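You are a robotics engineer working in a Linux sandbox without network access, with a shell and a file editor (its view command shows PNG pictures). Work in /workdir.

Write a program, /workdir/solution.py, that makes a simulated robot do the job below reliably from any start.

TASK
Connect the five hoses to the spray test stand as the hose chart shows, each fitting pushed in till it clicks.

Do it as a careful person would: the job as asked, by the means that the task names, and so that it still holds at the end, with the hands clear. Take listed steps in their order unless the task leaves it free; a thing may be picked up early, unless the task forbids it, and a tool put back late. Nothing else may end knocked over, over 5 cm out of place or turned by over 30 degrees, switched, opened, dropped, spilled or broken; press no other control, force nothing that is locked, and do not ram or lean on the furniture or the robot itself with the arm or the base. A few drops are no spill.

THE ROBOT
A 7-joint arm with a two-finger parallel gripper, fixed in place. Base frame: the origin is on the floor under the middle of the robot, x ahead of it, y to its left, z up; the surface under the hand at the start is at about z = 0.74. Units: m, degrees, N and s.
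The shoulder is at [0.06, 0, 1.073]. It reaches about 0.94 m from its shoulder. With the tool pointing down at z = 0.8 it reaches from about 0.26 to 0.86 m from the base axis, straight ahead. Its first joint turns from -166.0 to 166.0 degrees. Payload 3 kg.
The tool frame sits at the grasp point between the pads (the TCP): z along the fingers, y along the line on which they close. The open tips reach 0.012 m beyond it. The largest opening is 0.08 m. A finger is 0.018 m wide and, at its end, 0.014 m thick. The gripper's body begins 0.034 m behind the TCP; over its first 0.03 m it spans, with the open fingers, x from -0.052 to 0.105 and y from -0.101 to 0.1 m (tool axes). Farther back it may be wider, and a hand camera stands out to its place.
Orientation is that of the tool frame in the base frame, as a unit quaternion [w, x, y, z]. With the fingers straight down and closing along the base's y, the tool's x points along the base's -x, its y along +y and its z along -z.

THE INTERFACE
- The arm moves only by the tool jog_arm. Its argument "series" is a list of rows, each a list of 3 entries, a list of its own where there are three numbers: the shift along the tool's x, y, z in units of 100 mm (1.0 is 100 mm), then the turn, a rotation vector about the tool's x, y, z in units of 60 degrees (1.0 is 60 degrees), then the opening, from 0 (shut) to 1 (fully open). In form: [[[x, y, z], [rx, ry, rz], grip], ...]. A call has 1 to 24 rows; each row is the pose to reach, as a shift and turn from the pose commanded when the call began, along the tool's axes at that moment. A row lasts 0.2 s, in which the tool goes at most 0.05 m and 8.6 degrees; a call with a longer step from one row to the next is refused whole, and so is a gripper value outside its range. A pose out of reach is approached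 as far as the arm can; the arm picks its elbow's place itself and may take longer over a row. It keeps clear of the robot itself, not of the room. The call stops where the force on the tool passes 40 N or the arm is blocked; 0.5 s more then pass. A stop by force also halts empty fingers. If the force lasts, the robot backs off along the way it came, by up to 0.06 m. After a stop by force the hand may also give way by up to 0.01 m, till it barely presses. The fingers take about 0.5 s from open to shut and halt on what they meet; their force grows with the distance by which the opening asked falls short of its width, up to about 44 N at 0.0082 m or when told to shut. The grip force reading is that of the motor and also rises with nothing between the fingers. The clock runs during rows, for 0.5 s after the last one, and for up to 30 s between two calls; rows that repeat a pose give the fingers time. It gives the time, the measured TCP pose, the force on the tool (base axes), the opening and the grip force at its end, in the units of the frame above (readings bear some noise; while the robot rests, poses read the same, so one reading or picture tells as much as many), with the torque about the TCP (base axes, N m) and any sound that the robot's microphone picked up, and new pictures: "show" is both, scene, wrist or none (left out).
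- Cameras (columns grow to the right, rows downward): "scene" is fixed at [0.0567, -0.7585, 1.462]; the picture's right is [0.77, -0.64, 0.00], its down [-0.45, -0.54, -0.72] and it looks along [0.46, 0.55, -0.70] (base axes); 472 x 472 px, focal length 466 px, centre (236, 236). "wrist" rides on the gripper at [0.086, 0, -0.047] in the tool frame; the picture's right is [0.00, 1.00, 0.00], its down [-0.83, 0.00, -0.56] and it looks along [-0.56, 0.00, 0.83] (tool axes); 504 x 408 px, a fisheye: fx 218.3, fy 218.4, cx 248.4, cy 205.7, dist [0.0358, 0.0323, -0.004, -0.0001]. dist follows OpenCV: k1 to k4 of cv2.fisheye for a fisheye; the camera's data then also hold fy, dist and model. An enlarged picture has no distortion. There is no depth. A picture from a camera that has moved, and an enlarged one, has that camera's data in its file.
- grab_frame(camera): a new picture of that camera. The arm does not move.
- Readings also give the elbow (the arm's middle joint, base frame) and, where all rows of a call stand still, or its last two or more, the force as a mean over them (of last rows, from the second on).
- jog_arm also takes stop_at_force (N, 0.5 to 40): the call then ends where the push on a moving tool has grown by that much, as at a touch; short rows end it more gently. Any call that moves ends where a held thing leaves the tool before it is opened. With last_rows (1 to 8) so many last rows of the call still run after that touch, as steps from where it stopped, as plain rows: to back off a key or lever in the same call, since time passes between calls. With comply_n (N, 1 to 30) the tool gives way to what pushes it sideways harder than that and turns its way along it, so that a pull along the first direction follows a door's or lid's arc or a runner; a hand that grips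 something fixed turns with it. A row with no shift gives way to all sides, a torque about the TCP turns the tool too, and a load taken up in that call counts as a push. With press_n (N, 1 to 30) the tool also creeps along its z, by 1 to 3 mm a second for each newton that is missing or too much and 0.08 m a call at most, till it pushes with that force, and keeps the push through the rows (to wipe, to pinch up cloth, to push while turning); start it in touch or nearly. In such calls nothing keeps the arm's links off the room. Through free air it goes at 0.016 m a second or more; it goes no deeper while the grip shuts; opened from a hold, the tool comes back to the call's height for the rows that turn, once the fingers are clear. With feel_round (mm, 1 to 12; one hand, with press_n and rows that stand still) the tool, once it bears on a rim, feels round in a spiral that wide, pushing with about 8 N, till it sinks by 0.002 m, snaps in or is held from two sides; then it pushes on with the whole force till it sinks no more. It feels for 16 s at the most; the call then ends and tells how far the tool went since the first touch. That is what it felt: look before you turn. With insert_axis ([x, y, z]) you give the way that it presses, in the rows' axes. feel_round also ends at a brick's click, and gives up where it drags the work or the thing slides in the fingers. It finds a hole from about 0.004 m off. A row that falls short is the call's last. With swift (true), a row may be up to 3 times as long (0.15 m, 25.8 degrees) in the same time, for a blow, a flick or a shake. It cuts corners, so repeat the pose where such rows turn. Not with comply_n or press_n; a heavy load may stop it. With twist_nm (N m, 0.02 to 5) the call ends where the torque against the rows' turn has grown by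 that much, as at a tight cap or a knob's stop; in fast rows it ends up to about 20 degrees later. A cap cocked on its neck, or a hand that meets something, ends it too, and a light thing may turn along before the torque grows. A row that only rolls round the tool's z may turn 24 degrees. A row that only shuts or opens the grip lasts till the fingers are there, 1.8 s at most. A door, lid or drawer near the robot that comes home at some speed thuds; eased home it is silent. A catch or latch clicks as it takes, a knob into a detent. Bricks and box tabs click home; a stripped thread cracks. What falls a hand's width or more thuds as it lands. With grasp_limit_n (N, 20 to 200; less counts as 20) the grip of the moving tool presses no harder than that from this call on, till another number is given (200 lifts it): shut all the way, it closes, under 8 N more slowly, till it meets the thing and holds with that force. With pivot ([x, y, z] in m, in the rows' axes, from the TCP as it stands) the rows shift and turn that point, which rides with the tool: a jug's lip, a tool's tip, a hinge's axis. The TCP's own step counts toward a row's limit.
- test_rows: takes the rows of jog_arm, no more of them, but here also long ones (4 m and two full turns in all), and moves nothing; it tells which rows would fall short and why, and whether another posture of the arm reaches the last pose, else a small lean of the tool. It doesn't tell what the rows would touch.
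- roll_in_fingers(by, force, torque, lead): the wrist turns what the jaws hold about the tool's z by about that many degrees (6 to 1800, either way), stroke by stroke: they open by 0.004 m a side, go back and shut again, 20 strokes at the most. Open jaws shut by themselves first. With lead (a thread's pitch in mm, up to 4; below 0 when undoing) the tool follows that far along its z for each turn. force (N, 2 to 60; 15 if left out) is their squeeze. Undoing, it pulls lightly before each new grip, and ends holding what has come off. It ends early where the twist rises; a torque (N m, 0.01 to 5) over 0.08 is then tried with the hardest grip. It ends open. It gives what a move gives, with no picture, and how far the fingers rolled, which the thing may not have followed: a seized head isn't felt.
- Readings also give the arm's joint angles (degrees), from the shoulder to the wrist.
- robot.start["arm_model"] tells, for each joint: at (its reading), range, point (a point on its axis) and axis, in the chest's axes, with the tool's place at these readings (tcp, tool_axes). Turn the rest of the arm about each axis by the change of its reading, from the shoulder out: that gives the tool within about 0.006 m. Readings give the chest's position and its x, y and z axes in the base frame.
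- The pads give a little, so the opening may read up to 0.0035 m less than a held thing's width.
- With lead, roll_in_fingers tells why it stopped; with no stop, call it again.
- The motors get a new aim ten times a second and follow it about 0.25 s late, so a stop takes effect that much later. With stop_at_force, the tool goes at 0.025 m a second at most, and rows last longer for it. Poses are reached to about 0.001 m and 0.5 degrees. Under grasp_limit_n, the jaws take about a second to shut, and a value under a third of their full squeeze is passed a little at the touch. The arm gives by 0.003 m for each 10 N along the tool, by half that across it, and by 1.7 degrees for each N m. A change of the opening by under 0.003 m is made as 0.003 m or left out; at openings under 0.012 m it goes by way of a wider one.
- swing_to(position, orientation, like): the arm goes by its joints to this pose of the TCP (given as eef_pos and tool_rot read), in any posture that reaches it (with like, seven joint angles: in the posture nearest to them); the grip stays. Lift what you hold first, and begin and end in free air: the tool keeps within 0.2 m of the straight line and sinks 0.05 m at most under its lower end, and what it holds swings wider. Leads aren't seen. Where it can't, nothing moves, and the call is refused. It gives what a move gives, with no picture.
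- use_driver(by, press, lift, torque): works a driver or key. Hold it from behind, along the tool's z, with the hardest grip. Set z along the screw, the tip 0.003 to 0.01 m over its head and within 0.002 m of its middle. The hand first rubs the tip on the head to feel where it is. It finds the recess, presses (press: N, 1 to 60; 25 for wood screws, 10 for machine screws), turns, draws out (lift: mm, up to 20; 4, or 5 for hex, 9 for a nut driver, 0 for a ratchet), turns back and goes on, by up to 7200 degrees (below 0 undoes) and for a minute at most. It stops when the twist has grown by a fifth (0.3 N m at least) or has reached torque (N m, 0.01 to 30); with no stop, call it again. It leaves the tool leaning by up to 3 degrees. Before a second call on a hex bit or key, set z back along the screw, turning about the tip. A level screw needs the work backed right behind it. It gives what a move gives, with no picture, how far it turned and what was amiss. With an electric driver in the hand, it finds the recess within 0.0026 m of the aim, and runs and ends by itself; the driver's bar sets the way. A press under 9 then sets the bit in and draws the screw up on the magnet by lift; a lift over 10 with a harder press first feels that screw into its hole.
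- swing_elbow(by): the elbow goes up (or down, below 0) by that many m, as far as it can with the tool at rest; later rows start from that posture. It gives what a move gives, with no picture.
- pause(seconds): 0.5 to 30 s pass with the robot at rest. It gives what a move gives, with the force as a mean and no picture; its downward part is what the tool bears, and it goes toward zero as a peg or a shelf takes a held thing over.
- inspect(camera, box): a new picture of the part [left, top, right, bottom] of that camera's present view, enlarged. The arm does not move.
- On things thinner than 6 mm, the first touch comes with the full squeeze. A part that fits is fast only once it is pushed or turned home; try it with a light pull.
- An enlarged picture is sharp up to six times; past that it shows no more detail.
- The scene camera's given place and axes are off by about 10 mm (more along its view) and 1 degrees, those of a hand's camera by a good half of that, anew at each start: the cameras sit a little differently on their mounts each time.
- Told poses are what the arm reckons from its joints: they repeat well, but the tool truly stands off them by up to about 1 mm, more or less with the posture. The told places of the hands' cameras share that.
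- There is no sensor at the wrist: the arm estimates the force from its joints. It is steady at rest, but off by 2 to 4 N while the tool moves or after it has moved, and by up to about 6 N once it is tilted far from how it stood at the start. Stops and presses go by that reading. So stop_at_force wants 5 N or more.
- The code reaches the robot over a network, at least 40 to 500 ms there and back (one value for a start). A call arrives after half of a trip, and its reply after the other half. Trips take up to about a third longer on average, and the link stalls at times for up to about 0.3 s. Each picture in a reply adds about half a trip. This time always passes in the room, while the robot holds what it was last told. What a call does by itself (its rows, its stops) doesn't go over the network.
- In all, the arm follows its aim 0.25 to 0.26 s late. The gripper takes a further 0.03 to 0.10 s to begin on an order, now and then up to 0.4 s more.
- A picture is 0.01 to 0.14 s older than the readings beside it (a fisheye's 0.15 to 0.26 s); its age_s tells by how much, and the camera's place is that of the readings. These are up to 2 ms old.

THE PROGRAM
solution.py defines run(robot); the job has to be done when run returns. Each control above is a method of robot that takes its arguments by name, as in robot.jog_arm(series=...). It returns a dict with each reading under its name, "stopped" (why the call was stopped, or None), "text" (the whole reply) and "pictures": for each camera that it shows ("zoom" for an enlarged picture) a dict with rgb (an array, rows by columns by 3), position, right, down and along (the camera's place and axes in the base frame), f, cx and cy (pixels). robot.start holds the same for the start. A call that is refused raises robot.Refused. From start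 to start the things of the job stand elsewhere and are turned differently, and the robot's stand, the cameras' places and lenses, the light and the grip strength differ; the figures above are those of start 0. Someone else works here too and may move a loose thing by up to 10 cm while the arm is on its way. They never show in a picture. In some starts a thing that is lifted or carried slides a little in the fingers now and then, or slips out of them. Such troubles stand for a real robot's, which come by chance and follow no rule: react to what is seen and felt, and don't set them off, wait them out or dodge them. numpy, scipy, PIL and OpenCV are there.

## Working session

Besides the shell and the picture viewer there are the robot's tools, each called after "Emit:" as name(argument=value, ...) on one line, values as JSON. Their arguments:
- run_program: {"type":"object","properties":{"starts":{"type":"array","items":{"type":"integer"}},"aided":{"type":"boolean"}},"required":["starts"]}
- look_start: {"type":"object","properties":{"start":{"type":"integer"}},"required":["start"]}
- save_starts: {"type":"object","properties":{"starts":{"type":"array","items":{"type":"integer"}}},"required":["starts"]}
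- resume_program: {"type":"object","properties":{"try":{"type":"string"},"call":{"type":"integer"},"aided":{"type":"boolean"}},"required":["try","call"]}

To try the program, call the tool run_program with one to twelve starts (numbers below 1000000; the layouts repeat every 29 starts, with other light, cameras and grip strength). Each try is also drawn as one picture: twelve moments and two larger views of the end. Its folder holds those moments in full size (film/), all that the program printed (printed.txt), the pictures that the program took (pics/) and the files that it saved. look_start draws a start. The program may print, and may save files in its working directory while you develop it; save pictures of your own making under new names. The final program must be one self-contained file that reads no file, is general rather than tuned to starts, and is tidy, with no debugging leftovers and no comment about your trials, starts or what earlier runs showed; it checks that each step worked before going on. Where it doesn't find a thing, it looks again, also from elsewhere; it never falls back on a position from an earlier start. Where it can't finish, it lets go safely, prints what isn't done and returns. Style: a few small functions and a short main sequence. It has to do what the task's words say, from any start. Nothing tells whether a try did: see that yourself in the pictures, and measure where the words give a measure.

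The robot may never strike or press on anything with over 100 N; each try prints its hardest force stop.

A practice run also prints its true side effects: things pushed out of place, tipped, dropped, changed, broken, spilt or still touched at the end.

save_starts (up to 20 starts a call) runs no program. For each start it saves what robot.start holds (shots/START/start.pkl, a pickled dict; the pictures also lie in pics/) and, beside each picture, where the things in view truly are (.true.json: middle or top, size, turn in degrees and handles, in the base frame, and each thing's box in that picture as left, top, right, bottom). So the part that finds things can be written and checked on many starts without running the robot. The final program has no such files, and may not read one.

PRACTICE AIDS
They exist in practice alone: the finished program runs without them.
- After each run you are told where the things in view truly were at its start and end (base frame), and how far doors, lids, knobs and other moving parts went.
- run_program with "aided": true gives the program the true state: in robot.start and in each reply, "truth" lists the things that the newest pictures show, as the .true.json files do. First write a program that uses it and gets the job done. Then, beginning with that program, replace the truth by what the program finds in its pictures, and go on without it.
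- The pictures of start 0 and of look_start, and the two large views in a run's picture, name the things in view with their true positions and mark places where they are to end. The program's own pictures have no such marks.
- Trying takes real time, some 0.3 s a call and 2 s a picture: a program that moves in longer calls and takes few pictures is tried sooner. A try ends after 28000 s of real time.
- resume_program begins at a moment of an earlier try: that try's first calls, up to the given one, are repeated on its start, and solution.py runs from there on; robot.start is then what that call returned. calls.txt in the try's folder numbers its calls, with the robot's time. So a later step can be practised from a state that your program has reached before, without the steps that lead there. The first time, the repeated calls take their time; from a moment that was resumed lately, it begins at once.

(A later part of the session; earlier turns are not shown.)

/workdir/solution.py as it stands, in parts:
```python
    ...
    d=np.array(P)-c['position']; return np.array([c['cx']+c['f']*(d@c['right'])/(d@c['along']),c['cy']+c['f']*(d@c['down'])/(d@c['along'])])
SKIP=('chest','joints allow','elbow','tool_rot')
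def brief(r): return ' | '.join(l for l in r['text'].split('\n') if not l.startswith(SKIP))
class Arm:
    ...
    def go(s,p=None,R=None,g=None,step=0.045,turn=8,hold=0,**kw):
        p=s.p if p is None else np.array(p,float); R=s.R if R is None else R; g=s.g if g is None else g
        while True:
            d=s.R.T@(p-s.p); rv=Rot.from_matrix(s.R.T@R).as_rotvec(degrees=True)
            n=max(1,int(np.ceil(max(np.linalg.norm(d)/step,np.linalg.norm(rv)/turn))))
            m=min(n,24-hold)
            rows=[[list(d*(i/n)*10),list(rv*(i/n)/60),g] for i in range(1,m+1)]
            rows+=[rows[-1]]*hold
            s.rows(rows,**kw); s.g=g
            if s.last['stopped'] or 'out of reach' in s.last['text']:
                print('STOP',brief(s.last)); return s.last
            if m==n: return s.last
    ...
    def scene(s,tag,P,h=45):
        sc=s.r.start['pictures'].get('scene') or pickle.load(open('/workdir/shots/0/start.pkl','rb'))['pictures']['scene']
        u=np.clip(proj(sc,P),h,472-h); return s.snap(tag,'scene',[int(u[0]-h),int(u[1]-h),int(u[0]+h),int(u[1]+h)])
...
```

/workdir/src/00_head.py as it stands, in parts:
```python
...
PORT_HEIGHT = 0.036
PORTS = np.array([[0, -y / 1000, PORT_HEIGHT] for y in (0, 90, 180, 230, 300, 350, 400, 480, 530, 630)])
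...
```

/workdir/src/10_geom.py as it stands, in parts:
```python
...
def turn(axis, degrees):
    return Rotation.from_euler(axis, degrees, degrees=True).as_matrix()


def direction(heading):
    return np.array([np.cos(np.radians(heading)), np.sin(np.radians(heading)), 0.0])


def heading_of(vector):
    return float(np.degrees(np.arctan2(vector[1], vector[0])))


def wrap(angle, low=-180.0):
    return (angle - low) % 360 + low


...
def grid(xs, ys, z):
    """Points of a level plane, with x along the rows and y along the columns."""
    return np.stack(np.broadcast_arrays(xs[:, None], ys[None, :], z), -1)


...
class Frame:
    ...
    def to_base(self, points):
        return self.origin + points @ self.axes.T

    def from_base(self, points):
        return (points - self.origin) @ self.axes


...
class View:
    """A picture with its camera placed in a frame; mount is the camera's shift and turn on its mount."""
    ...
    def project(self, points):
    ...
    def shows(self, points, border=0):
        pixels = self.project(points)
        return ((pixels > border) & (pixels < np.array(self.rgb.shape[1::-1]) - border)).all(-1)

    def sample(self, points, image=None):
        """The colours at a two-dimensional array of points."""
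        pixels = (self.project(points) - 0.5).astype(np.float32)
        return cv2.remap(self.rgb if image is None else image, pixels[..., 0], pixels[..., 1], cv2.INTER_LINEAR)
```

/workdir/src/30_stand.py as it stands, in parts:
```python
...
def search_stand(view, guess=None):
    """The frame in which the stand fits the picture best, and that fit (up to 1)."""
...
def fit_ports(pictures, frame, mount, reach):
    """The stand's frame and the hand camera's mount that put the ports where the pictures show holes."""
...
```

```bash
cd /workdir; d=$(ls -d runs/* | tail -1); head -9 $d/printed.txt | cut -c1-200
```

```text
0 0 (np.float64(-4.1), array([-0.1, -0.7])) -> (np.float64(5.6), array([ 0.3, -0.5])) [1.9, -0.4, -0.5] stopped in row 12: the force on the tool changed by as much as was asked; the commanded pose now
1.5 0 (np.float64(-3.9), array([1.2, 0.4])) -> (np.float64(5.2), array([ 0.2, -0.3])) [0.9, -1.0, -1.0] stopped in row 12: the force on the tool changed by as much as was asked; the commanded pose now
2.5 0 (np.float64(-4.0), array([ 2.3, -0.2])) -> (np.float64(1.4), array([ 2.5, -0.2])) [0.5, -0.5, 0.2] stopped in row 9: the force on the tool changed by as much as was asked; the commanded pose now
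3.5 0 (np.float64(-3.4), array([ 2.8, -0.5])) -> (np.float64(1.3), array([ 3.3, -0.4])) [-1.2, -0.4, -1.0] stopped in row 8: the force on the tool changed by as much as was asked; the commanded pose n
0 1.5 (np.float64(-3.5), array([-0.5,  1. ])) -> (np.float64(6.7), array([ 0., -0.])) [-5.5, 0.6, -1.3] None None ('yellow', [0.563, 0.08, 0.776], 90)
0 2.5 (np.float64(-3.7), array([0.6, 2.3])) -> (np.float64(1.2), array([0.8, 2.6])) [-0.6, -0.5, -1.1] stopped in row 8: the force on the tool changed by as much as was asked; the commanded pose now l
0 -1.5 (np.float64(-4.3), array([-0., -2.])) -> (np.float64(2.1), array([ 0.2, -1.4])) [0.1, -1.1, -1.1] stopped in row 10: the force on the tool changed by as much as was asked; the commanded pose no
0 -2.5 (np.float64(-4.3), array([-0.2, -2.4])) -> (np.float64(1.5), array([-0.2, -2.6])) [0.3, -1.4, -1.4] stopped in row 9: the force on the tool changed by as much as was asked; the commanded pose n
0 -3.5 (np.float64(-3.7), array([ 0.4, -3.4])) -> (np.float64(1.5), array([ 0.2, -3.3])) [-0.7, 0.4, -1.1] stopped in row 9: the force on the tool changed by as much as was asked; the commanded pose n
```

```bash
cd /workdir; cat > src/20_arm.py <<'EOF'


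# ---------------------------------------------------------------- the arm

class Trouble(Exception):
    """A step did not work out; the job goes on from a fresh look."""


@dataclass
class Pose:
    """The hand's place; its camera is behind it along heading, and its fingers lean forward by tilt."""
    position: np.ndarray
    heading: float = 0.0
    tilt: float = 0.0

    @property
    def axes(self):
        return turn("z", self.heading) @ turn("y", -self.tilt) @ np.diag([-1.0, 1.0, -1.0])

    def shifted(self, by):
        return Pose(self.position + by, self.heading, self.tilt)

    def at_height(self, z):
        return self.shifted(up(z - self.position[2]))


def camera_at(position, heading, tilt):
    """The pose that puts the hand's camera at this position."""
    pose = Pose(np.array(position, float), heading, tilt)
    return pose.shifted(-pose.axes @ CAMERA)


class Arm:
    def __init__(self, robot):
        self.robot, self.reading = robot, robot.start
        self.frame, self.mount = BASE, np.zeros(6)
        self.opening = robot.start["width"]
        self.wide_picture = robot.start["pictures"].get("wrist")

    @property
    def position(self):
        return self.frame.from_base(np.array(self.reading["eef_pos"]))

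    @property
    def axes(self):
        return self.frame.axes.T @ Rotation.from_quat(self.reading["tool_rot"], scalar_first=True).as_matrix()

    @property
    def pose(self):
        heading = heading_of(self.axes[:, 1]) - 90
        tilt = np.degrees(np.arctan2(self.axes[:, 2] @ direction(heading), -self.axes[2, 2]))
        return Pose(self.position, heading, tilt)

    @property
    def force(self):
        return np.array(self.reading.get("mean force", self.reading["force"])) @ self.frame.axes

    @property
    def width(self):
        return self.reading["width"]

    def bearing(self, position):
        """The heading from the robot's base toward a position."""
        return heading_of(position - self.frame.from_base(np.zeros(3)))

    def unwound(self, pose):
        """The pose's heading, counted the way round that the last joint can turn to it."""
        return wrap(pose.heading, self.bearing(pose.position) - 135)

    def jog(self, shifts, turns=None, **options):
        """One call of jog_arm, with shifts and turns (rotation vectors) in the tool's axes."""
        turns = np.zeros((len(shifts), 3)) if turns is None else turns
        rows = [[(np.array(s) * 10).tolist(), (np.array(t) / 60).tolist(), self.opening / FULL_OPENING]
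                for s, t in zip(shifts, turns)]
        self.reading = self.robot.jog_arm(series=rows, **options)
        if "out of reach" in self.reading["text"]:
            raise Trouble("a pose is out of reach")
        return self.reading["stopped"]

    def travel(self, goal, step=0.04, **options):
        """Go straight to a pose; tells why the move was stopped, or None."""
        while True:
            start, axes = self.pose, self.axes
            here = np.r_[start.position, self.unwound(start), start.tilt]
            way = np.r_[goal.position, self.unwound(goal), goal.tilt] - here
            count = max(1, int(np.ceil(max(np.linalg.norm(way[:3]) / step, np.linalg.norm(way[3:]) / 7.5))))
            poses = [Pose(p[:3], *p[3:]) for p in here + way * np.arange(1, min(count, 22) + 1)[:, None] / count]
            stopped = self.jog([(p.position - start.position) @ axes for p in poses],
                               [Rotation.from_matrix(axes.T @ p.axes).as_rotvec(degrees=True) for p in poses], **options)
            if stopped or len(poses) == count:
                return stopped

    def move(self, goal, **options):
        stopped = self.travel(goal, **options)
        if stopped:
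            raise Trouble(stopped)

    def settle(self, goal):
        """Take out what is left between the hand and a pose that it has just gone to."""
        for _ in range(2):
            if np.linalg.norm(goal.position - self.position) > 0.0005:
                self.move(goal)

    def swing(self, goal):
        """Go by the joints to a pose in free air, ending with the elbow up."""
        place = self.frame.to_base(goal.position)
        shoulder = heading_of(place)
        like = [shoulder, 15, 0, 130, 0, 35, self.bearing(goal.position) - self.unwound(goal)]
        orientation = Rotation.from_matrix(self.frame.axes @ goal.axes).as_quat(scalar_first=True)
        try:
            self.reading = self.robot.swing_to(position=place.tolist(), orientation=orientation.tolist(), like=like)
        except self.robot.Refused as refusal:
            print("swing refused:", refusal)
            return self.move(goal)
        if self.reading["stopped"]:
            raise Trouble(self.reading["stopped"])

    def grip(self, opening, **options):
        self.opening = opening
        self.jog(np.zeros((2, 3)), **options)

    def look(self, points):
        """An enlarged picture of the hand's camera that takes in these points."""
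        wide = dict(self.wide_picture, position=self.frame.to_base(self.position + self.axes @ CAMERA))
        wide.update(zip(("right", "down", "along"), (self.frame.axes @ self.axes @ CAMERA_AXES).T))
        pixels = View(wide, self.frame, self.mount).project(np.reshape(points, (-1, 3)))
        size = wide["rgb"].shape[1::-1]
        box = np.r_[np.clip(pixels.min(0), 0, np.subtract(size, 20)), np.clip(pixels.max(0), 20, size)]
        picture = self.robot.inspect(camera="wrist", box=[int(round(b)) for b in box])["pictures"]["zoom"]
        return View(picture, self.frame, self.mount)
EOF
cat >> src/00_head.py <<'EOF'

# The hand, in the tool's axes.
FULL_OPENING = 0.08
CAMERA = np.array([0.086, 0.0, -0.047])
CAMERA_AXES = np.array([[0.0, 1.0, 0.0], [-0.827, 0.0, -0.562], [-0.562, 0.0, 0.827]]).T
EOF
cat > src/35_survey.py <<'EOF'


def box_round(centre, *half_sizes):
    return centre + np.array(list(itertools.product((-1, 1), repeat=3))) * half_sizes


def locate_stand(arm):
    """Find the stand roughly in the scene picture, and then better from above with the hand's camera."""
    picture = arm.robot.start["pictures"]["scene"]
    for _ in range(3):
        arm.frame, _ = search_stand(View(picture))
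        arm.swing(camera_at((-0.15, PORTS[5, 1] + 0.05, 0.42), 0, -10))
        above = View(arm.robot.grab_frame(camera="wrist")["pictures"]["wrist"])
        for guess in (arm.frame, None):
            frame, score = search_stand(above, guess)
            print("stand", frame, score)
            if score > 0.62:
                arm.frame = frame
                return
        picture = arm.robot.grab_frame(camera="scene")["pictures"]["scene"]
    raise Trouble("the stand was not found")


def measure_ports(arm):
    """Look at the ports from several sides, to place both the stand and the camera on its mount."""
    pictures = []
    for y, heading, tilt, distance in ((-0.56, -10, 24, 0.22), (-0.50, -38, 5, 0.24), (-0.44, 25, 5, 0.24),
                                       (-0.28, 0, 0, 0.22), (-0.14, -30, 0, 0.24), (-0.09, 30, 0, 0.24)):
        target = np.array([0, y, PORT_HEIGHT])
        elevation = np.radians(46 - tilt)
        pose = camera_at(target - distance * (direction(heading) * np.cos(elevation) - up(np.sin(elevation))),
                         heading, tilt)
        (arm.move if pictures else arm.swing)(pose)
        arm.jog(np.zeros((1, 3)))
        print(arm.reading["joint angles"], arm.position)
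        pictures.append(arm.look(box_round(target, 0.0, 0.11, 0.02)).picture)
    for reach in (0.02, 0.006):
        arm.frame, arm.mount, holes = fit_ports(pictures, arm.frame, arm.mount, reach)
        print(arm.frame, arm.mount, holes)
    if holes < 10:
        raise Trouble("too few ports were seen")
EOF
cat > dev/e7.py <<'EOF'
import pickle
np.set_printoptions(precision=4,suppress=True,linewidth=200)
def run(robot):
    arm=Arm(robot)
    locate_stand(arm); measure_ports(arm)
    arm.move(arm.pose.at_height(0.22))
    arm.swing(camera_at((-0.16,-0.315,0.52),0,-25)); arm.jog(np.zeros((1,3)))
    print(arm.reading['clock'],arm.reading['joint angles'])
    tiles=[arm.look(box_round(np.array([-0.18,y,0]),0.2,0.2,0)).picture for y in (0.03,-0.315,-0.66)]
    r=robot.grab_frame(camera='wrist')
    T=[t for t in robot.start['truth'] if 'fitting' in t['name']]
    loc=[]
    for t in T[::2]:
        c=arm.frame.from_base(np.array(t['centre']))
        p=camera_at((c[0]-0.01,c[1],0.22),0,-10)
        (arm.move if loc else arm.swing)(p); arm.jog(np.zeros((1,3)))
        loc.append(arm.look(box_round(c,0.07,0.07,0)).picture)
    pickle.dump(dict(frame=(arm.frame.origin,arm.frame.yaw),mount=arm.mount,tiles=tiles,wide=r['pictures']['wrist'],truth=robot.start['truth'],loc=loc),open('data.pkl','wb'))
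EOF
cat src/*.py dev/e7.py > solution.py
```

```text
(no output)
```

Emit:
run_program(starts=[1,8], aided=true)

```text
start 1: the program ran to its end; ended at 48 s after 42 calls; force stops 0; side effects: none; picture: runs/010_start1/film.png
truly, at the start (base frame, m): green hose middle [0.581, 0.068, 0.744]; green hose fitting middle [0.61, 0.195, 0.748], turned -147.0 degrees; green hose fitting middle [0.552, -0.059, 0.748], turned -173.0 degrees; blue hose middle [0.553, -0.279, 0.743]; blue hose fitting middle [0.596, -0.073, 0.748], turned 180.0 degrees; blue hose fitting middle [0.507, -0.484, 0.748], turned 179.0 degrees; red hose middle [0.575, -0.453, 0.746]; red hose fitting middle [0.517, -0.293, 0.749], turned -61.0 degrees; red hose fitting middle [0.609, -0.62, 0.748], turned -155.0 degrees; yellow hose middle [0.417, -0.163, 0.743]; yellow hose fitting middle [0.372, 0.067, 0.748], turned -166.0 degrees; yellow hose fitting middle [0.447, -0.396, 0.748], turned -163.0 degrees; yellow hose middle [0.438, -0.239, 0.745]; yellow hose fitting middle [0.54, -0.034, 0.748], turned 134.0 degrees; yellow hose fitting middle [0.405, -0.469, 0.748], turned 3.0 degrees
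truly, at the end (base frame, m): green hose middle [0.581, 0.068, 0.744]; green hose fitting middle [0.61, 0.195, 0.748], turned -147.0 degrees; green hose fitting middle [0.552, -0.059, 0.748], turned -173.0 degrees; blue hose middle [0.553, -0.279, 0.743]; blue hose fitting middle [0.596, -0.073, 0.748], turned 180.0 degrees; blue hose fitting middle [0.507, -0.484, 0.748], turned 179.0 degrees; red hose middle [0.575, -0.453, 0.746]; red hose fitting middle [0.517, -0.293, 0.749], turned -61.0 degrees; red hose fitting middle [0.609, -0.62, 0.748], turned -155.0 degrees; yellow hose middle [0.417, -0.163, 0.743]; yellow hose fitting middle [0.372, 0.067, 0.748], turned -166.0 degrees; yellow hose fitting middle [0.447, -0.396, 0.748], turned -163.0 degrees; yellow hose middle [0.438, -0.239, 0.745]; yellow hose fitting middle [0.54, -0.034, 0.748], turned 134.0 degrees; yellow hose fitting middle [0.405, -0.469, 0.748], turned 3.0 degrees; hose chart middle [0.913, -0.312, 0.873], turned -90.0 degrees
stand Frame(origin=array([0.6264, 0.1349, 0.74  ]), yaw=np.float64(1.401303404158759)) 0.78519034
[-64.4, 30.0, 23.7, 123.6, 15.2, 9.3, -51.6] [-0.1045 -0.5414  0.1103]
[-28.0, 19.6, -3.5, 122.0, 1.7, 33.3, 3.8] [-0.0724 -0.4435  0.1548]
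[-43.6, 22.3, 8.2, 117.3, 2.2, 38.5, -64.2] [-0.083  -0.4788  0.1543]
[-23.6, 13.4, 7.3, 131.9, -2.9, 34.8, -15.7] [-0.0665 -0.2803  0.1465]
[-7.6, 7.7, 11.3, 137.3, -2.7, 35.1, 34.5] [-0.0699 -0.0993  0.1623]
[-14.2, 7.9, 14.3, 137.2, -3.0, 35.2, -28.9] [-0.0698 -0.1306  0.1614]
Frame(origin=array([0.6294, 0.1303, 0.7398]), yaw=np.float64(-0.02016086793080119)) [-0.0066 -0.0009  0.01    0.0096  0.0002 -0.0028] 20
Frame(origin=array([0.6294, 0.1303, 0.7398]), yaw=np.float64(-0.021054808658334527)) [-0.0066 -0.0009  0.01    0.0096  0.0003 -0.0028] 20
28.5 [-10.9, 5.4, -7.5, 93.2, -7.3, 105.0, -18.9]

start 8: the program ran to its end; ended at 47 s after 42 calls; force stops 0; side effects: none; picture: runs/010_start8/film.png
truly, at the start (base frame, m): green hose middle [0.213, 0.596, 0.747]; green hose fitting middle [0.098, 0.656, 0.748], turned -25.0 degrees; green hose fitting middle [0.314, 0.515, 0.748], turned -6.0 degrees; blue hose middle [0.202, 0.604, 0.745]; blue hose fitting middle [-0.003, 0.563, 0.748], turned -80.0 degrees; blue hose fitting middle [0.404, 0.661, 0.748], turned 73.0 degrees; red hose middle [0.502, 0.535, 0.744]; red hose fitting middle [0.388, 0.412, 0.748], turned 136.0 degrees; red hose fitting middle [0.648, 0.613, 0.748], turned -76.0 degrees; yellow hose middle [0.267, 0.633, 0.743]; yellow hose fitting middle [0.033, 0.622, 0.748], turned -81.0 degrees; yellow hose fitting middle [0.501, 0.659, 0.748], turned -78.0 degrees; yellow hose middle [0.335, 0.432, 0.743]; yellow hose fitting middle [0.099, 0.442, 0.748], turned -87.0 degrees; yellow hose fitting middle [0.57, 0.423, 0.748], turned -87.0 degrees
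truly, at the end (base frame, m): green hose middle [0.213, 0.596, 0.747]; green hose fitting middle [0.098, 0.656, 0.748], turned -25.0 degrees; green hose fitting middle [0.314, 0.515, 0.748], turned -6.0 degrees; blue hose middle [0.202, 0.604, 0.745]; blue hose fitting middle [-0.003, 0.563, 0.748], turned -80.0 degrees; blue hose fitting middle [0.404, 0.661, 0.748], turned 73.0 degrees; red hose middle [0.502, 0.535, 0.744]; red hose fitting middle [0.388, 0.412, 0.748], turned 136.0 degrees; red hose fitting middle [0.648, 0.613, 0.748], turned -76.0 degrees; yellow hose middle [0.267, 0.633, 0.743]; yellow hose fitting middle [0.033, 0.622, 0.748], turned -81.0 degrees; yellow hose fitting middle [0.501, 0.659, 0.748], turned -78.0 degrees; yellow hose middle [0.335, 0.432, 0.743]; yellow hose fitting middle [0.099, 0.442, 0.748], turned -87.0 degrees; yellow hose fitting middle [0.57, 0.423, 0.748], turned -87.0 degrees
stand Frame(origin=array([-0.0215,  0.6933,  0.74  ]), yaw=np.float64(90.43604521958345)) 0.743018
[36.0, 45.4, 17.4, 94.5, 2.5, 21.4, -36.3] [-0.1049 -0.5414  0.1104]
[59.8, 39.2, 0.3, 89.0, -1.6, 46.6, 8.4] [-0.0718 -0.4438  0.1543]
[44.5, 43.3, 15.1, 83.0, -7.3, 52.4, -55.5] [-0.0832 -0.4789  0.154 ]
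[61.5, 32.2, 12.2, 101.9, -8.9, 46.7, -12.5] [-0.0671 -0.2796  0.1472]
[79.2, 25.4, 9.7, 110.2, -5.8, 45.0, 31.6] [-0.0699 -0.0998  0.1616]
[66.9, 26.7, 19.9, 109.9, -12.5, 45.2, -26.7] [-0.0699 -0.13    0.1614]
Frame(origin=array([-0.0295,  0.6797,  0.74  ]), yaw=np.float64(89.98379743690288)) [ 0.0044 -0.006   0.0088  0.0002  0.0059  0.0088] 16
Frame(origin=array([-0.0295,  0.6796,  0.74  ]), yaw=np.float64(89.99517433530951)) [ 0.0049 -0.0059  0.0089  0.0007  0.0035  0.009 ] 16
28.4 [81.2, 35.0, -17.0, 50.9, -0.6, 118.2, -25.3]
```

```bash
cd /workdir; for d in $(ls -d runs/* | tail -2); do cat $d/printed.txt | cut -c1-200; done
```

```text
stand Frame(origin=array([0.6264, 0.1349, 0.74  ]), yaw=np.float64(1.401303404158759)) 0.78519034
[-64.4, 30.0, 23.7, 123.6, 15.2, 9.3, -51.6] [-0.1045 -0.5414  0.1103]
[-28.0, 19.6, -3.5, 122.0, 1.7, 33.3, 3.8] [-0.0724 -0.4435  0.1548]
[-43.6, 22.3, 8.2, 117.3, 2.2, 38.5, -64.2] [-0.083  -0.4788  0.1543]
[-23.6, 13.4, 7.3, 131.9, -2.9, 34.8, -15.7] [-0.0665 -0.2803  0.1465]
[-7.6, 7.7, 11.3, 137.3, -2.7, 35.1, 34.5] [-0.0699 -0.0993  0.1623]
[-14.2, 7.9, 14.3, 137.2, -3.0, 35.2, -28.9] [-0.0698 -0.1306  0.1614]
Frame(origin=array([0.6294, 0.1303, 0.7398]), yaw=np.float64(-0.02016086793080119)) [-0.0066 -0.0009  0.01    0.0096  0.0002 -0.0028] 20
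Frame(origin=array([0.6294, 0.1303, 0.7398]), yaw=np.float64(-0.021054808658334527)) [-0.0066 -0.0009  0.01    0.0096  0.0003 -0.0028] 20
28.5 [-10.9, 5.4, -7.5, 93.2, -7.3, 105.0, -18.9]
stand Frame(origin=array([-0.0215,  0.6933,  0.74  ]), yaw=np.float64(90.43604521958345)) 0.743018
[36.0, 45.4, 17.4, 94.5, 2.5, 21.4, -36.3] [-0.1049 -0.5414  0.1104]
[59.8, 39.2, 0.3, 89.0, -1.6, 46.6, 8.4] [-0.0718 -0.4438  0.1543]
[44.5, 43.3, 15.1, 83.0, -7.3, 52.4, -55.5] [-0.0832 -0.4789  0.154 ]
[61.5, 32.2, 12.2, 101.9, -8.9, 46.7, -12.5] [-0.0671 -0.2796  0.1472]
[79.2, 25.4, 9.7, 110.2, -5.8, 45.0, 31.6] [-0.0699 -0.0998  0.1616]
[66.9, 26.7, 19.9, 109.9, -12.5, 45.2, -26.7] [-0.0699 -0.13    0.1614]
Frame(origin=array([-0.0295,  0.6797,  0.74  ]), yaw=np.float64(89.98379743690288)) [ 0.0044 -0.006   0.0088  0.0002  0.0059  0.0088] 16
Frame(origin=array([-0.0295,  0.6796,  0.74  ]), yaw=np.float64(89.99517433530951)) [ 0.0049 -0.0059  0.0089  0.0007  0.0035  0.009 ] 16
28.4 [81.2, 35.0, -17.0, 50.9, -0.6, 118.2, -25.3]
```

```bash
cd /workdir; python3 - <<'EOF'
s=open('dev/e7.py').read()
s=s.replace("""        (arm.move if loc else arm.swing)(p); arm.jog(np.zeros((1,3)))
""","""        try: (arm.move if loc else arm.swing)(p); arm.jog(np.zeros((1,3)))
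        except Trouble: continue
""")
open('dev/e7.py','w').write(s)
EOF
sed -i '/print(arm.reading\["joint angles"\], arm.position)/d' src/35_survey.py
cat src/*.py dev/e7.py > solution.py
```

```text
(no output)
```

Emit:
run_program(starts=[10,11,16,20,29,24], aided=true)

```text
start 10: the program ran to its end; ended at 47 s after 42 calls; force stops 0; side effects: none; picture: runs/011_start10/film.png
truly, at the start (base frame, m): green hose middle [0.5, -0.225, 0.746]; green hose fitting middle [0.549, -0.106, 0.748], turned -177.0 degrees; green hose fitting middle [0.419, -0.324, 0.748], turned -141.0 degrees; blue hose middle [0.503, -0.274, 0.743]; blue hose fitting middle [0.452, -0.07, 0.748], turned -164.0 degrees; blue hose fitting middle [0.554, -0.479, 0.748], turned -161.0 degrees; red hose middle [0.501, -0.585, 0.743]; red hose fitting middle [0.47, -0.417, 0.748], turned -156.0 degrees; red hose fitting middle [0.53, -0.753, 0.748], turned -154.0 degrees; yellow hose middle [0.389, -0.337, 0.743]; yellow hose fitting middle [0.362, -0.103, 0.748], turned -173.0 degrees; yellow hose fitting middle [0.414, -0.571, 0.748], turned -175.0 degrees; yellow hose middle [0.363, -0.448, 0.743]; yellow hose fitting middle [0.324, -0.216, 0.748], turned -160.0 degrees; yellow hose fitting middle [0.382, -0.682, 0.748], turned -170.0 degrees
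truly, at the end (base frame, m): green hose middle [0.5, -0.225, 0.746]; green hose fitting middle [0.549, -0.106, 0.748], turned -177.0 degrees; green hose fitting middle [0.419, -0.324, 0.748], turned -141.0 degrees; blue hose middle [0.503, -0.274, 0.743]; blue hose fitting middle [0.452, -0.07, 0.748], turned -164.0 degrees; blue hose fitting middle [0.554, -0.479, 0.748], turned -161.0 degrees; red hose middle [0.501, -0.585, 0.743]; red hose fitting middle [0.47, -0.417, 0.748], turned -156.0 degrees; red hose fitting middle [0.53, -0.753, 0.748], turned -154.0 degrees; yellow hose middle [0.389, -0.337, 0.743]; yellow hose fitting middle [0.362, -0.103, 0.748], turned -173.0 degrees; yellow hose fitting middle [0.414, -0.571, 0.748], turned -175.0 degrees; yellow hose middle [0.363, -0.448, 0.743]; yellow hose fitting middle [0.324, -0.216, 0.748], turned -160.0 degrees; yellow hose fitting middle [0.382, -0.682, 0.748], turned -170.0 degrees
stand Frame(origin=array([ 0.5886, -0.0655,  0.74  ]), yaw=np.float64(-0.7544729453411698)) 0.76388246
Frame(origin=array([ 0.5797, -0.069 ,  0.7411]), yaw=np.float64(0.11085599774682062)) [-0.0036  0.001  -0.0064 -0.0013 -0.0092 -0.0003] 20
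Frame(origin=array([ 0.5797, -0.069 ,  0.7411]), yaw=np.float64(0.11095273036494194)) [-0.0036  0.001  -0.0064 -0.0012 -0.0092 -0.0004] 20
28.0 [-6.4, 18.0, -37.1, 81.3, -6.5, 102.5, -44.6]

start 11: the program ran to its end; ended at 45 s after 42 calls; force stops 0; side effects: none; picture: runs/011_start11/film.png
truly, at the start (base frame, m): green hose middle [0.592, -0.084, 0.744]; green hose fitting middle [0.582, 0.046, 0.748], turned -120.0 degrees; green hose fitting middle [0.601, -0.214, 0.748], turned -108.0 degrees; blue hose middle [0.584, -0.268, 0.745]; blue hose fitting middle [0.55, -0.061, 0.748], turned -155.0 degrees; blue hose fitting middle [0.596, -0.477, 0.748], turned -86.0 degrees; red hose middle [0.568, -0.499, 0.743]; red hose fitting middle [0.61, -0.335, 0.748], turned 170.0 degrees; red hose fitting middle [0.54, -0.668, 0.748], turned -172.0 degrees; yellow hose middle [0.504, -0.294, 0.745]; yellow hose fitting middle [0.456, -0.067, 0.748], turned -178.0 degrees; yellow hose fitting middle [0.588, -0.514, 0.749], turned 1.0 degrees; yellow hose middle [0.454, -0.385, 0.743]; yellow hose fitting middle [0.429, -0.15, 0.748], turned -167.0 degrees; yellow hose fitting middle [0.48, -0.619, 0.748], turned -162.0 degrees
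truly, at the end (base frame, m): green hose middle [0.592, -0.084, 0.744]; green hose fitting middle [0.582, 0.046, 0.748], turned -120.0 degrees; green hose fitting middle [0.601, -0.214, 0.748], turned -108.0 degrees; blue hose middle [0.584, -0.268, 0.745]; blue hose fitting middle [0.55, -0.061, 0.748], turned -155.0 degrees; blue hose fitting middle [0.596, -0.477, 0.748], turned -86.0 degrees; red hose middle [0.568, -0.499, 0.743]; red hose fitting middle [0.61, -0.335, 0.748], turned 170.0 degrees; red hose fitting middle [0.54, -0.668, 0.748], turned -172.0 degrees; yellow hose middle [0.504, -0.294, 0.745]; yellow hose fitting middle [0.456, -0.067, 0.748], turned -178.0 degrees; yellow hose fitting middle [0.588, -0.514, 0.749], turned 1.0 degrees; yellow hose middle [0.454, -0.385, 0.743]; yellow hose fitting middle [0.429, -0.15, 0.748], turned -167.0 degrees; yellow hose fitting middle [0.48, -0.619, 0.748], turned -162.0 degrees
stand Frame(origin=array([0.6248, 0.072 , 0.74  ]), yaw=np.float64(0.7705516562484229)) 0.7773354
Frame(origin=array([0.6298, 0.0793, 0.74  ]), yaw=np.float64(-0.05492317423792289)) [ 0.0045  0.0046 -0.0081  0.0065 -0.0046 -0.0056] 20
Frame(origin=array([0.6298, 0.0793, 0.74  ]), yaw=np.float64(-0.05549465189198053)) [ 0.0045  0.0046 -0.0081  0.0065 -0.0044 -0.0056] 20
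27.1 [-2.5, 9.4, -22.2, 89.0, -7.1, 104.8, -25.8]

start 16: the program ran to its end; ended at 57 s after 42 calls; force stops 0; side effects: none; picture: runs/011_start16/film.png
truly, at the start (base frame, m): green hose middle [0.491, -0.093, 0.744]; green hose fitting middle [0.517, 0.035, 0.748], turned -158.0 degrees; green hose fitting middle [0.466, -0.221, 0.748], turned -159.0 degrees; blue hose middle [0.532, -0.405, 0.743]; blue hose fitting middle [0.535, -0.194, 0.748], turned -171.0 degrees; blue hose fitting middle [0.53, -0.615, 0.748], turned -172.0 degrees; red hose middle [0.487, -0.496, 0.743]; red hose fitting middle [0.478, -0.326, 0.748], turned -163.0 degrees; red hose fitting middle [0.495, -0.667, 0.748], turned -161.0 degrees; yellow hose middle [0.507, -0.3, 0.743]; yellow hose fitting middle [0.508, -0.064, 0.748], turned -175.0 degrees; yellow hose fitting middle [0.507, -0.535, 0.748], turned -174.0 degrees; yellow hose middle [0.397, -0.289, 0.743]; yellow hose fitting middle [0.449, -0.059, 0.748], turned 173.0 degrees; yellow hose fitting middle [0.346, -0.519, 0.748], turned 173.0 degrees
truly, at the end (base frame, m): green hose middle [0.491, -0.093, 0.744]; green hose fitting middle [0.517, 0.035, 0.748], turned -158.0 degrees; green hose fitting middle [0.466, -0.221, 0.748], turned -159.0 degrees; blue hose middle [0.532, -0.405, 0.743]; blue hose fitting middle [0.535, -0.194, 0.748], turned -171.0 degrees; blue hose fitting middle [0.53, -0.615, 0.748], turned -172.0 degrees; red hose middle [0.487, -0.496, 0.743]; red hose fitting middle [0.478, -0.326, 0.748], turned -163.0 degrees; red hose fitting middle [0.495, -0.667, 0.748], turned -161.0 degrees; yellow hose middle [0.507, -0.3, 0.743]; yellow hose fitting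 middle [0.508, -0.064, 0.748], turned -175.0 degrees; yellow hose fitting middle [0.507, -0.535, 0.748], turned -174.0 degrees; yellow hose middle [0.397, -0.289, 0.743]; yellow hose fitting middle [0.449, -0.059, 0.748], turned 173.0 degrees; yellow hose fitting middle [0.346, -0.519, 0.748], turned 173.0 degrees
stand Frame(origin=array([ 0.5692, -0.011 ,  0.74  ]), yaw=np.float64(0.9423222080257179)) 0.82499355
Frame(origin=array([ 0.5802, -0.02  ,  0.7393]), yaw=np.float64(-0.07942008324304593)) [-0.0034  0.0038  0.0077  0.0007 -0.0155 -0.0029] 19
Frame(origin=array([ 0.5802, -0.0201,  0.7396]), yaw=np.float64(-0.07737571860281352)) [-0.0037  0.0042  0.0073  0.0017 -0.0139 -0.0024] 20
33.8 [-2.3, 10.9, -34.4, 89.1, -9.0, 101.8, -37.7]

start 20: the program ran to its end; ended at 42 s after 42 calls; force stops 0; side effects: none; picture: runs/011_start20/film.png
truly, at the start (base frame, m): green hose middle [0.057, 0.552, 0.744]; green hose fitting middle [-0.073, 0.567, 0.748], turned -64.0 degrees; green hose fitting middle [0.186, 0.536, 0.748], turned -65.0 degrees; blue hose middle [0.334, 0.515, 0.743]; blue hose fitting middle [0.123, 0.513, 0.748], turned -80.0 degrees; blue hose fitting middle [0.544, 0.516, 0.748], turned -81.0 degrees; red hose middle [0.408, 0.597, 0.743]; red hose fitting middle [0.238, 0.597, 0.748], turned -76.0 degrees; red hose fitting middle [0.579, 0.597, 0.748], turned -74.0 degrees; yellow hose middle [0.38, 0.558, 0.743]; yellow hose fitting middle [0.148, 0.599, 0.748], turned -95.0 degrees; yellow hose fitting middle [0.611, 0.516, 0.748], turned -94.0 degrees; yellow hose middle [0.428, 0.417, 0.743]; yellow hose fitting middle [0.195, 0.384, 0.748], turned -77.0 degrees; yellow hose fitting middle [0.661,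 0.45, 0.748], turned -76.0 degrees
truly, at the end (base frame, m): green hose middle [0.057, 0.552, 0.744]; green hose fitting middle [-0.073, 0.567, 0.748], turned -64.0 degrees; green hose fitting middle [0.186, 0.536, 0.748], turned -65.0 degrees; blue hose middle [0.334, 0.515, 0.743]; blue hose fitting middle [0.123, 0.513, 0.748], turned -80.0 degrees; blue hose fitting middle [0.544, 0.516, 0.748], turned -81.0 degrees; red hose middle [0.408, 0.597, 0.743]; red hose fitting middle [0.238, 0.597, 0.748], turned -76.0 degrees; red hose fitting middle [0.579, 0.597, 0.748], turned -74.0 degrees; yellow hose middle [0.38, 0.558, 0.743]; yellow hose fitting middle [0.148, 0.599, 0.748], turned -95.0 degrees; yellow hose fitting middle [0.611, 0.516, 0.748], turned -94.0 degrees; yellow hose middle [0.428, 0.417, 0.743]; yellow hose fitting middle [0.195, 0.384, 0.748], turned -77.0 degrees; yellow hose fitting middle [0.661, 0.45, 0.748], turned -76.0 degrees; hose chart middle [0.272, 0.892, 0.873], turned -5.0 degrees
stand Frame(origin=array([-0.0318,  0.6238,  0.74  ]), yaw=np.float64(91.75624346792645)) 0.76692903
Frame(origin=array([-0.0306,  0.6296,  0.7399]), yaw=np.float64(90.06525446768129)) [-0.0006 -0.0005 -0.0079  0.0021  0.008   0.0126] 19
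Frame(origin=array([-0.0306,  0.6296,  0.7399]), yaw=np.float64(90.06693226516373)) [-0.0006 -0.0005 -0.0078  0.0021  0.008   0.0125] 20
26.9 [80.7, 20.4, -13.6, 73.3, -4.9, 109.8, -23.8]

start 29: the program ran to its end; ended at 53 s after 42 calls; force stops 0; side effects: none; picture: runs/011_start29/film.png
truly, at the start (base frame, m): green hose middle [0.536, -0.166, 0.744]; green hose fitting middle [0.548, -0.036, 0.748], turned -130.0 degrees; green hose fitting middle [0.523, -0.296, 0.748], turned -170.0 degrees; blue hose middle [0.481, -0.276, 0.743]; blue hose fitting middle [0.504, -0.067, 0.748], turned -179.0 degrees; blue hose fitting middle [0.459, -0.485, 0.748], turned -177.0 degrees; red hose middle [0.506, -0.309, 0.743]; red hose fitting middle [0.527, -0.14, 0.748], turned -9.0 degrees; red hose fitting middle [0.494, -0.479, 0.748], turned -176.0 degrees; yellow hose middle [0.38, -0.226, 0.745]; yellow hose fitting middle [0.414, 0.005, 0.748], turned 176.0 degrees; yellow hose fitting middle [0.304, -0.444, 0.748], turned -118.0 degrees; yellow hose middle [0.328, -0.301, 0.743]; yellow hose fitting middle [0.283, -0.07, 0.748], turned -163.0 degrees; yellow hose fitting middle [0.357, -0.532, 0.748], turned -161.0 degrees
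truly, at the end (base frame, m): green hose middle [0.536, -0.166, 0.744]; green hose fitting middle [0.548, -0.036, 0.748], turned -130.0 degrees; green hose fitting middle [0.523, -0.296, 0.748], turned -170.0 degrees; blue hose middle [0.481, -0.276, 0.743]; blue hose fitting middle [0.504, -0.067, 0.748], turned -179.0 degrees; blue hose fitting middle [0.459, -0.485, 0.748], turned -177.0 degrees; red hose middle [0.506, -0.309, 0.743]; red hose fitting middle [0.527, -0.14, 0.748], turned -9.0 degrees; red hose fitting middle [0.494, -0.479, 0.748], turned -176.0 degrees; yellow hose middle [0.38, -0.226, 0.745]; yellow hose fitting middle [0.414, 0.005, 0.748], turned 176.0 degrees; yellow hose fitting middle [0.304, -0.444, 0.748], turned -118.0 degrees; yellow hose middle [0.328, -0.301, 0.743]; yellow hose fitting middle [0.283, -0.07, 0.748], turned -163.0 degrees; yellow hose fitting middle [0.357, -0.532, 0.748], turned -161.0 degrees
stand Frame(origin=array([0.5694, 0.0802, 0.74  ]), yaw=np.float64(2.4706723756613886)) 0.79792994
Frame(origin=array([0.5789, 0.0805, 0.739 ]), yaw=np.float64(0.06395387136485163)) [-0.0039 -0.0048  0.01    0.0012  0.0065  0.0166] 18
Frame(origin=array([0.5789, 0.0805, 0.739 ]), yaw=np.float64(0.06662134024605064)) [-0.0038 -0.0046  0.0099  0.0015  0.0063  0.0165] 20
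33.5 [-28.6, 0.1, 4.1, 100.2, -10.6, 102.6, -24.7]

start 24: the program ran to its end; ended at 37 s after 42 calls; force stops 0; side effects: none; picture: runs/011_start24/film.png
truly, at the start (base frame, m): green hose middle [0.518, -0.055, 0.744]; green hose fitting middle [0.549, 0.072, 0.748], turned -161.0 degrees; green hose fitting middle [0.486, -0.182, 0.748], turned -162.0 degrees; blue hose middle [0.455, -0.321, 0.743]; blue hose fitting middle [0.449, -0.111, 0.748], turned -169.0 degrees; blue hose fitting middle [0.46, -0.532, 0.748], turned -170.0 degrees; red hose middle [0.506, -0.5, 0.743]; red hose fitting middle [0.467, -0.334, 0.748], turned -153.0 degrees; red hose fitting middle [0.544, -0.667, 0.748], turned -151.0 degrees; yellow hose middle [0.367, -0.351, 0.743]; yellow hose fitting middle [0.317, -0.121, 0.748], turned -163.0 degrees; yellow hose fitting middle [0.417, -0.581, 0.748], turned -162.0 degrees; yellow hose middle [0.423, -0.235, 0.743]; yellow hose fitting middle [0.425, 0.0, 0.748], turned -175.0 degrees; yellow hose fitting middle [0.421, -0.471, 0.748], turned -175.0 degrees
truly, at the end (base frame, m): green hose middle [0.518, -0.055, 0.744]; green hose fitting middle [0.549, 0.072, 0.748], turned -161.0 degrees; green hose fitting middle [0.486, -0.182, 0.748], turned -162.0 degrees; blue hose middle [0.455, -0.321, 0.743]; blue hose fitting middle [0.449, -0.111, 0.748], turned -169.0 degrees; blue hose fitting middle [0.46, -0.532, 0.748], turned -170.0 degrees; red hose middle [0.506, -0.5, 0.743]; red hose fitting middle [0.467, -0.334, 0.748], turned -153.0 degrees; red hose fitting middle [0.544, -0.667, 0.748], turned -151.0 degrees; yellow hose middle [0.367, -0.351, 0.743]; yellow hose fitting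 middle [0.317, -0.121, 0.748], turned -163.0 degrees; yellow hose fitting middle [0.417, -0.581, 0.748], turned -162.0 degrees; yellow hose middle [0.423, -0.235, 0.743]; yellow hose fitting middle [0.425, 0.0, 0.748], turned -175.0 degrees; yellow hose fitting middle [0.421, -0.471, 0.748], turned -175.0 degrees
stand Frame(origin=array([0.5781, 0.0275, 0.74  ]), yaw=np.float64(0.810124219930227)) 0.8040295
Frame(origin=array([0.5791, 0.0309, 0.7411]), yaw=np.float64(0.07288149679570632)) [ 0.0044  0.0014 -0.001   0.0047 -0.0019 -0.0024] 20
Frame(origin=array([0.5791, 0.0309, 0.7411]), yaw=np.float64(0.07149052225277802)) [ 0.0044  0.0014 -0.001   0.0048 -0.0018 -0.0025] 20
23.7 [-13.6, 4.4, -16.0, 95.0, -11.4, 102.5, -30.3]
```

```bash
cd /workdir; cat > dev/t_map.py <<'EOF'
import pickle,json,time,glob
exec(''.join(open(f).read() for f in sorted(glob.glob('src/*.py'))))
ims=[]
for f in sorted(glob.glob('runs/*/data.pkl')):
    d=pickle.load(open(f,'rb')); fr=Frame(*d['frame'])
    X=grid(np.arange(0.03,-0.4,-0.001),np.arange(0.22,-0.85,-0.001),0.005)
    out=np.zeros(X.shape,np.uint8)
    for k in (0,2,1):
        v=View(d['tiles'][k],fr,d['mount']); m=v.shows(X,1); out[m]=v.sample(X)[m]
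    print(f,[t['rgb'].shape for t in d['tiles']],[t['f'] for t in d['tiles']])
    ims.append(out)
cv2.imwrite('tmp/a.png',np.vstack([np.hstack(ims[k:k+2]) for k in range(0,8,2)])[...,::-1])
EOF
python3 dev/t_map.py
```

```text
runs/010_start1/data.pkl [(504, 504, 3), (504, 504, 3), (504, 504, 3)] [494.0, 592.1, 496.1]
runs/010_start8/data.pkl [(504, 504, 3), (504, 504, 3), (504, 504, 3)] [499.9, 592.9, 488.4]
runs/011_start10/data.pkl [(504, 504, 3), (504, 504, 3), (504, 504, 3)] [506.0, 609.5, 517.8]
runs/011_start11/data.pkl [(504, 504, 3), (504, 504, 3), (504, 504, 3)] [518.4, 614.5, 519.3]
runs/011_start16/data.pkl [(504, 504, 3), (504, 504, 3), (504, 504, 3)] [486.6, 593.7, 504.3]
runs/011_start20/data.pkl [(504, 504, 3), (504, 504, 3), (504, 504, 3)] [520.2, 610.4, 509.7]
runs/011_start24/data.pkl [(504, 504, 3), (504, 504, 3), (504, 504, 3)] [506.6, 606.3, 511.4]
runs/011_start29/data.pkl [(504, 504, 3), (504, 504, 3), (504, 504, 3)] [498.5, 588.3, 492.4]
```

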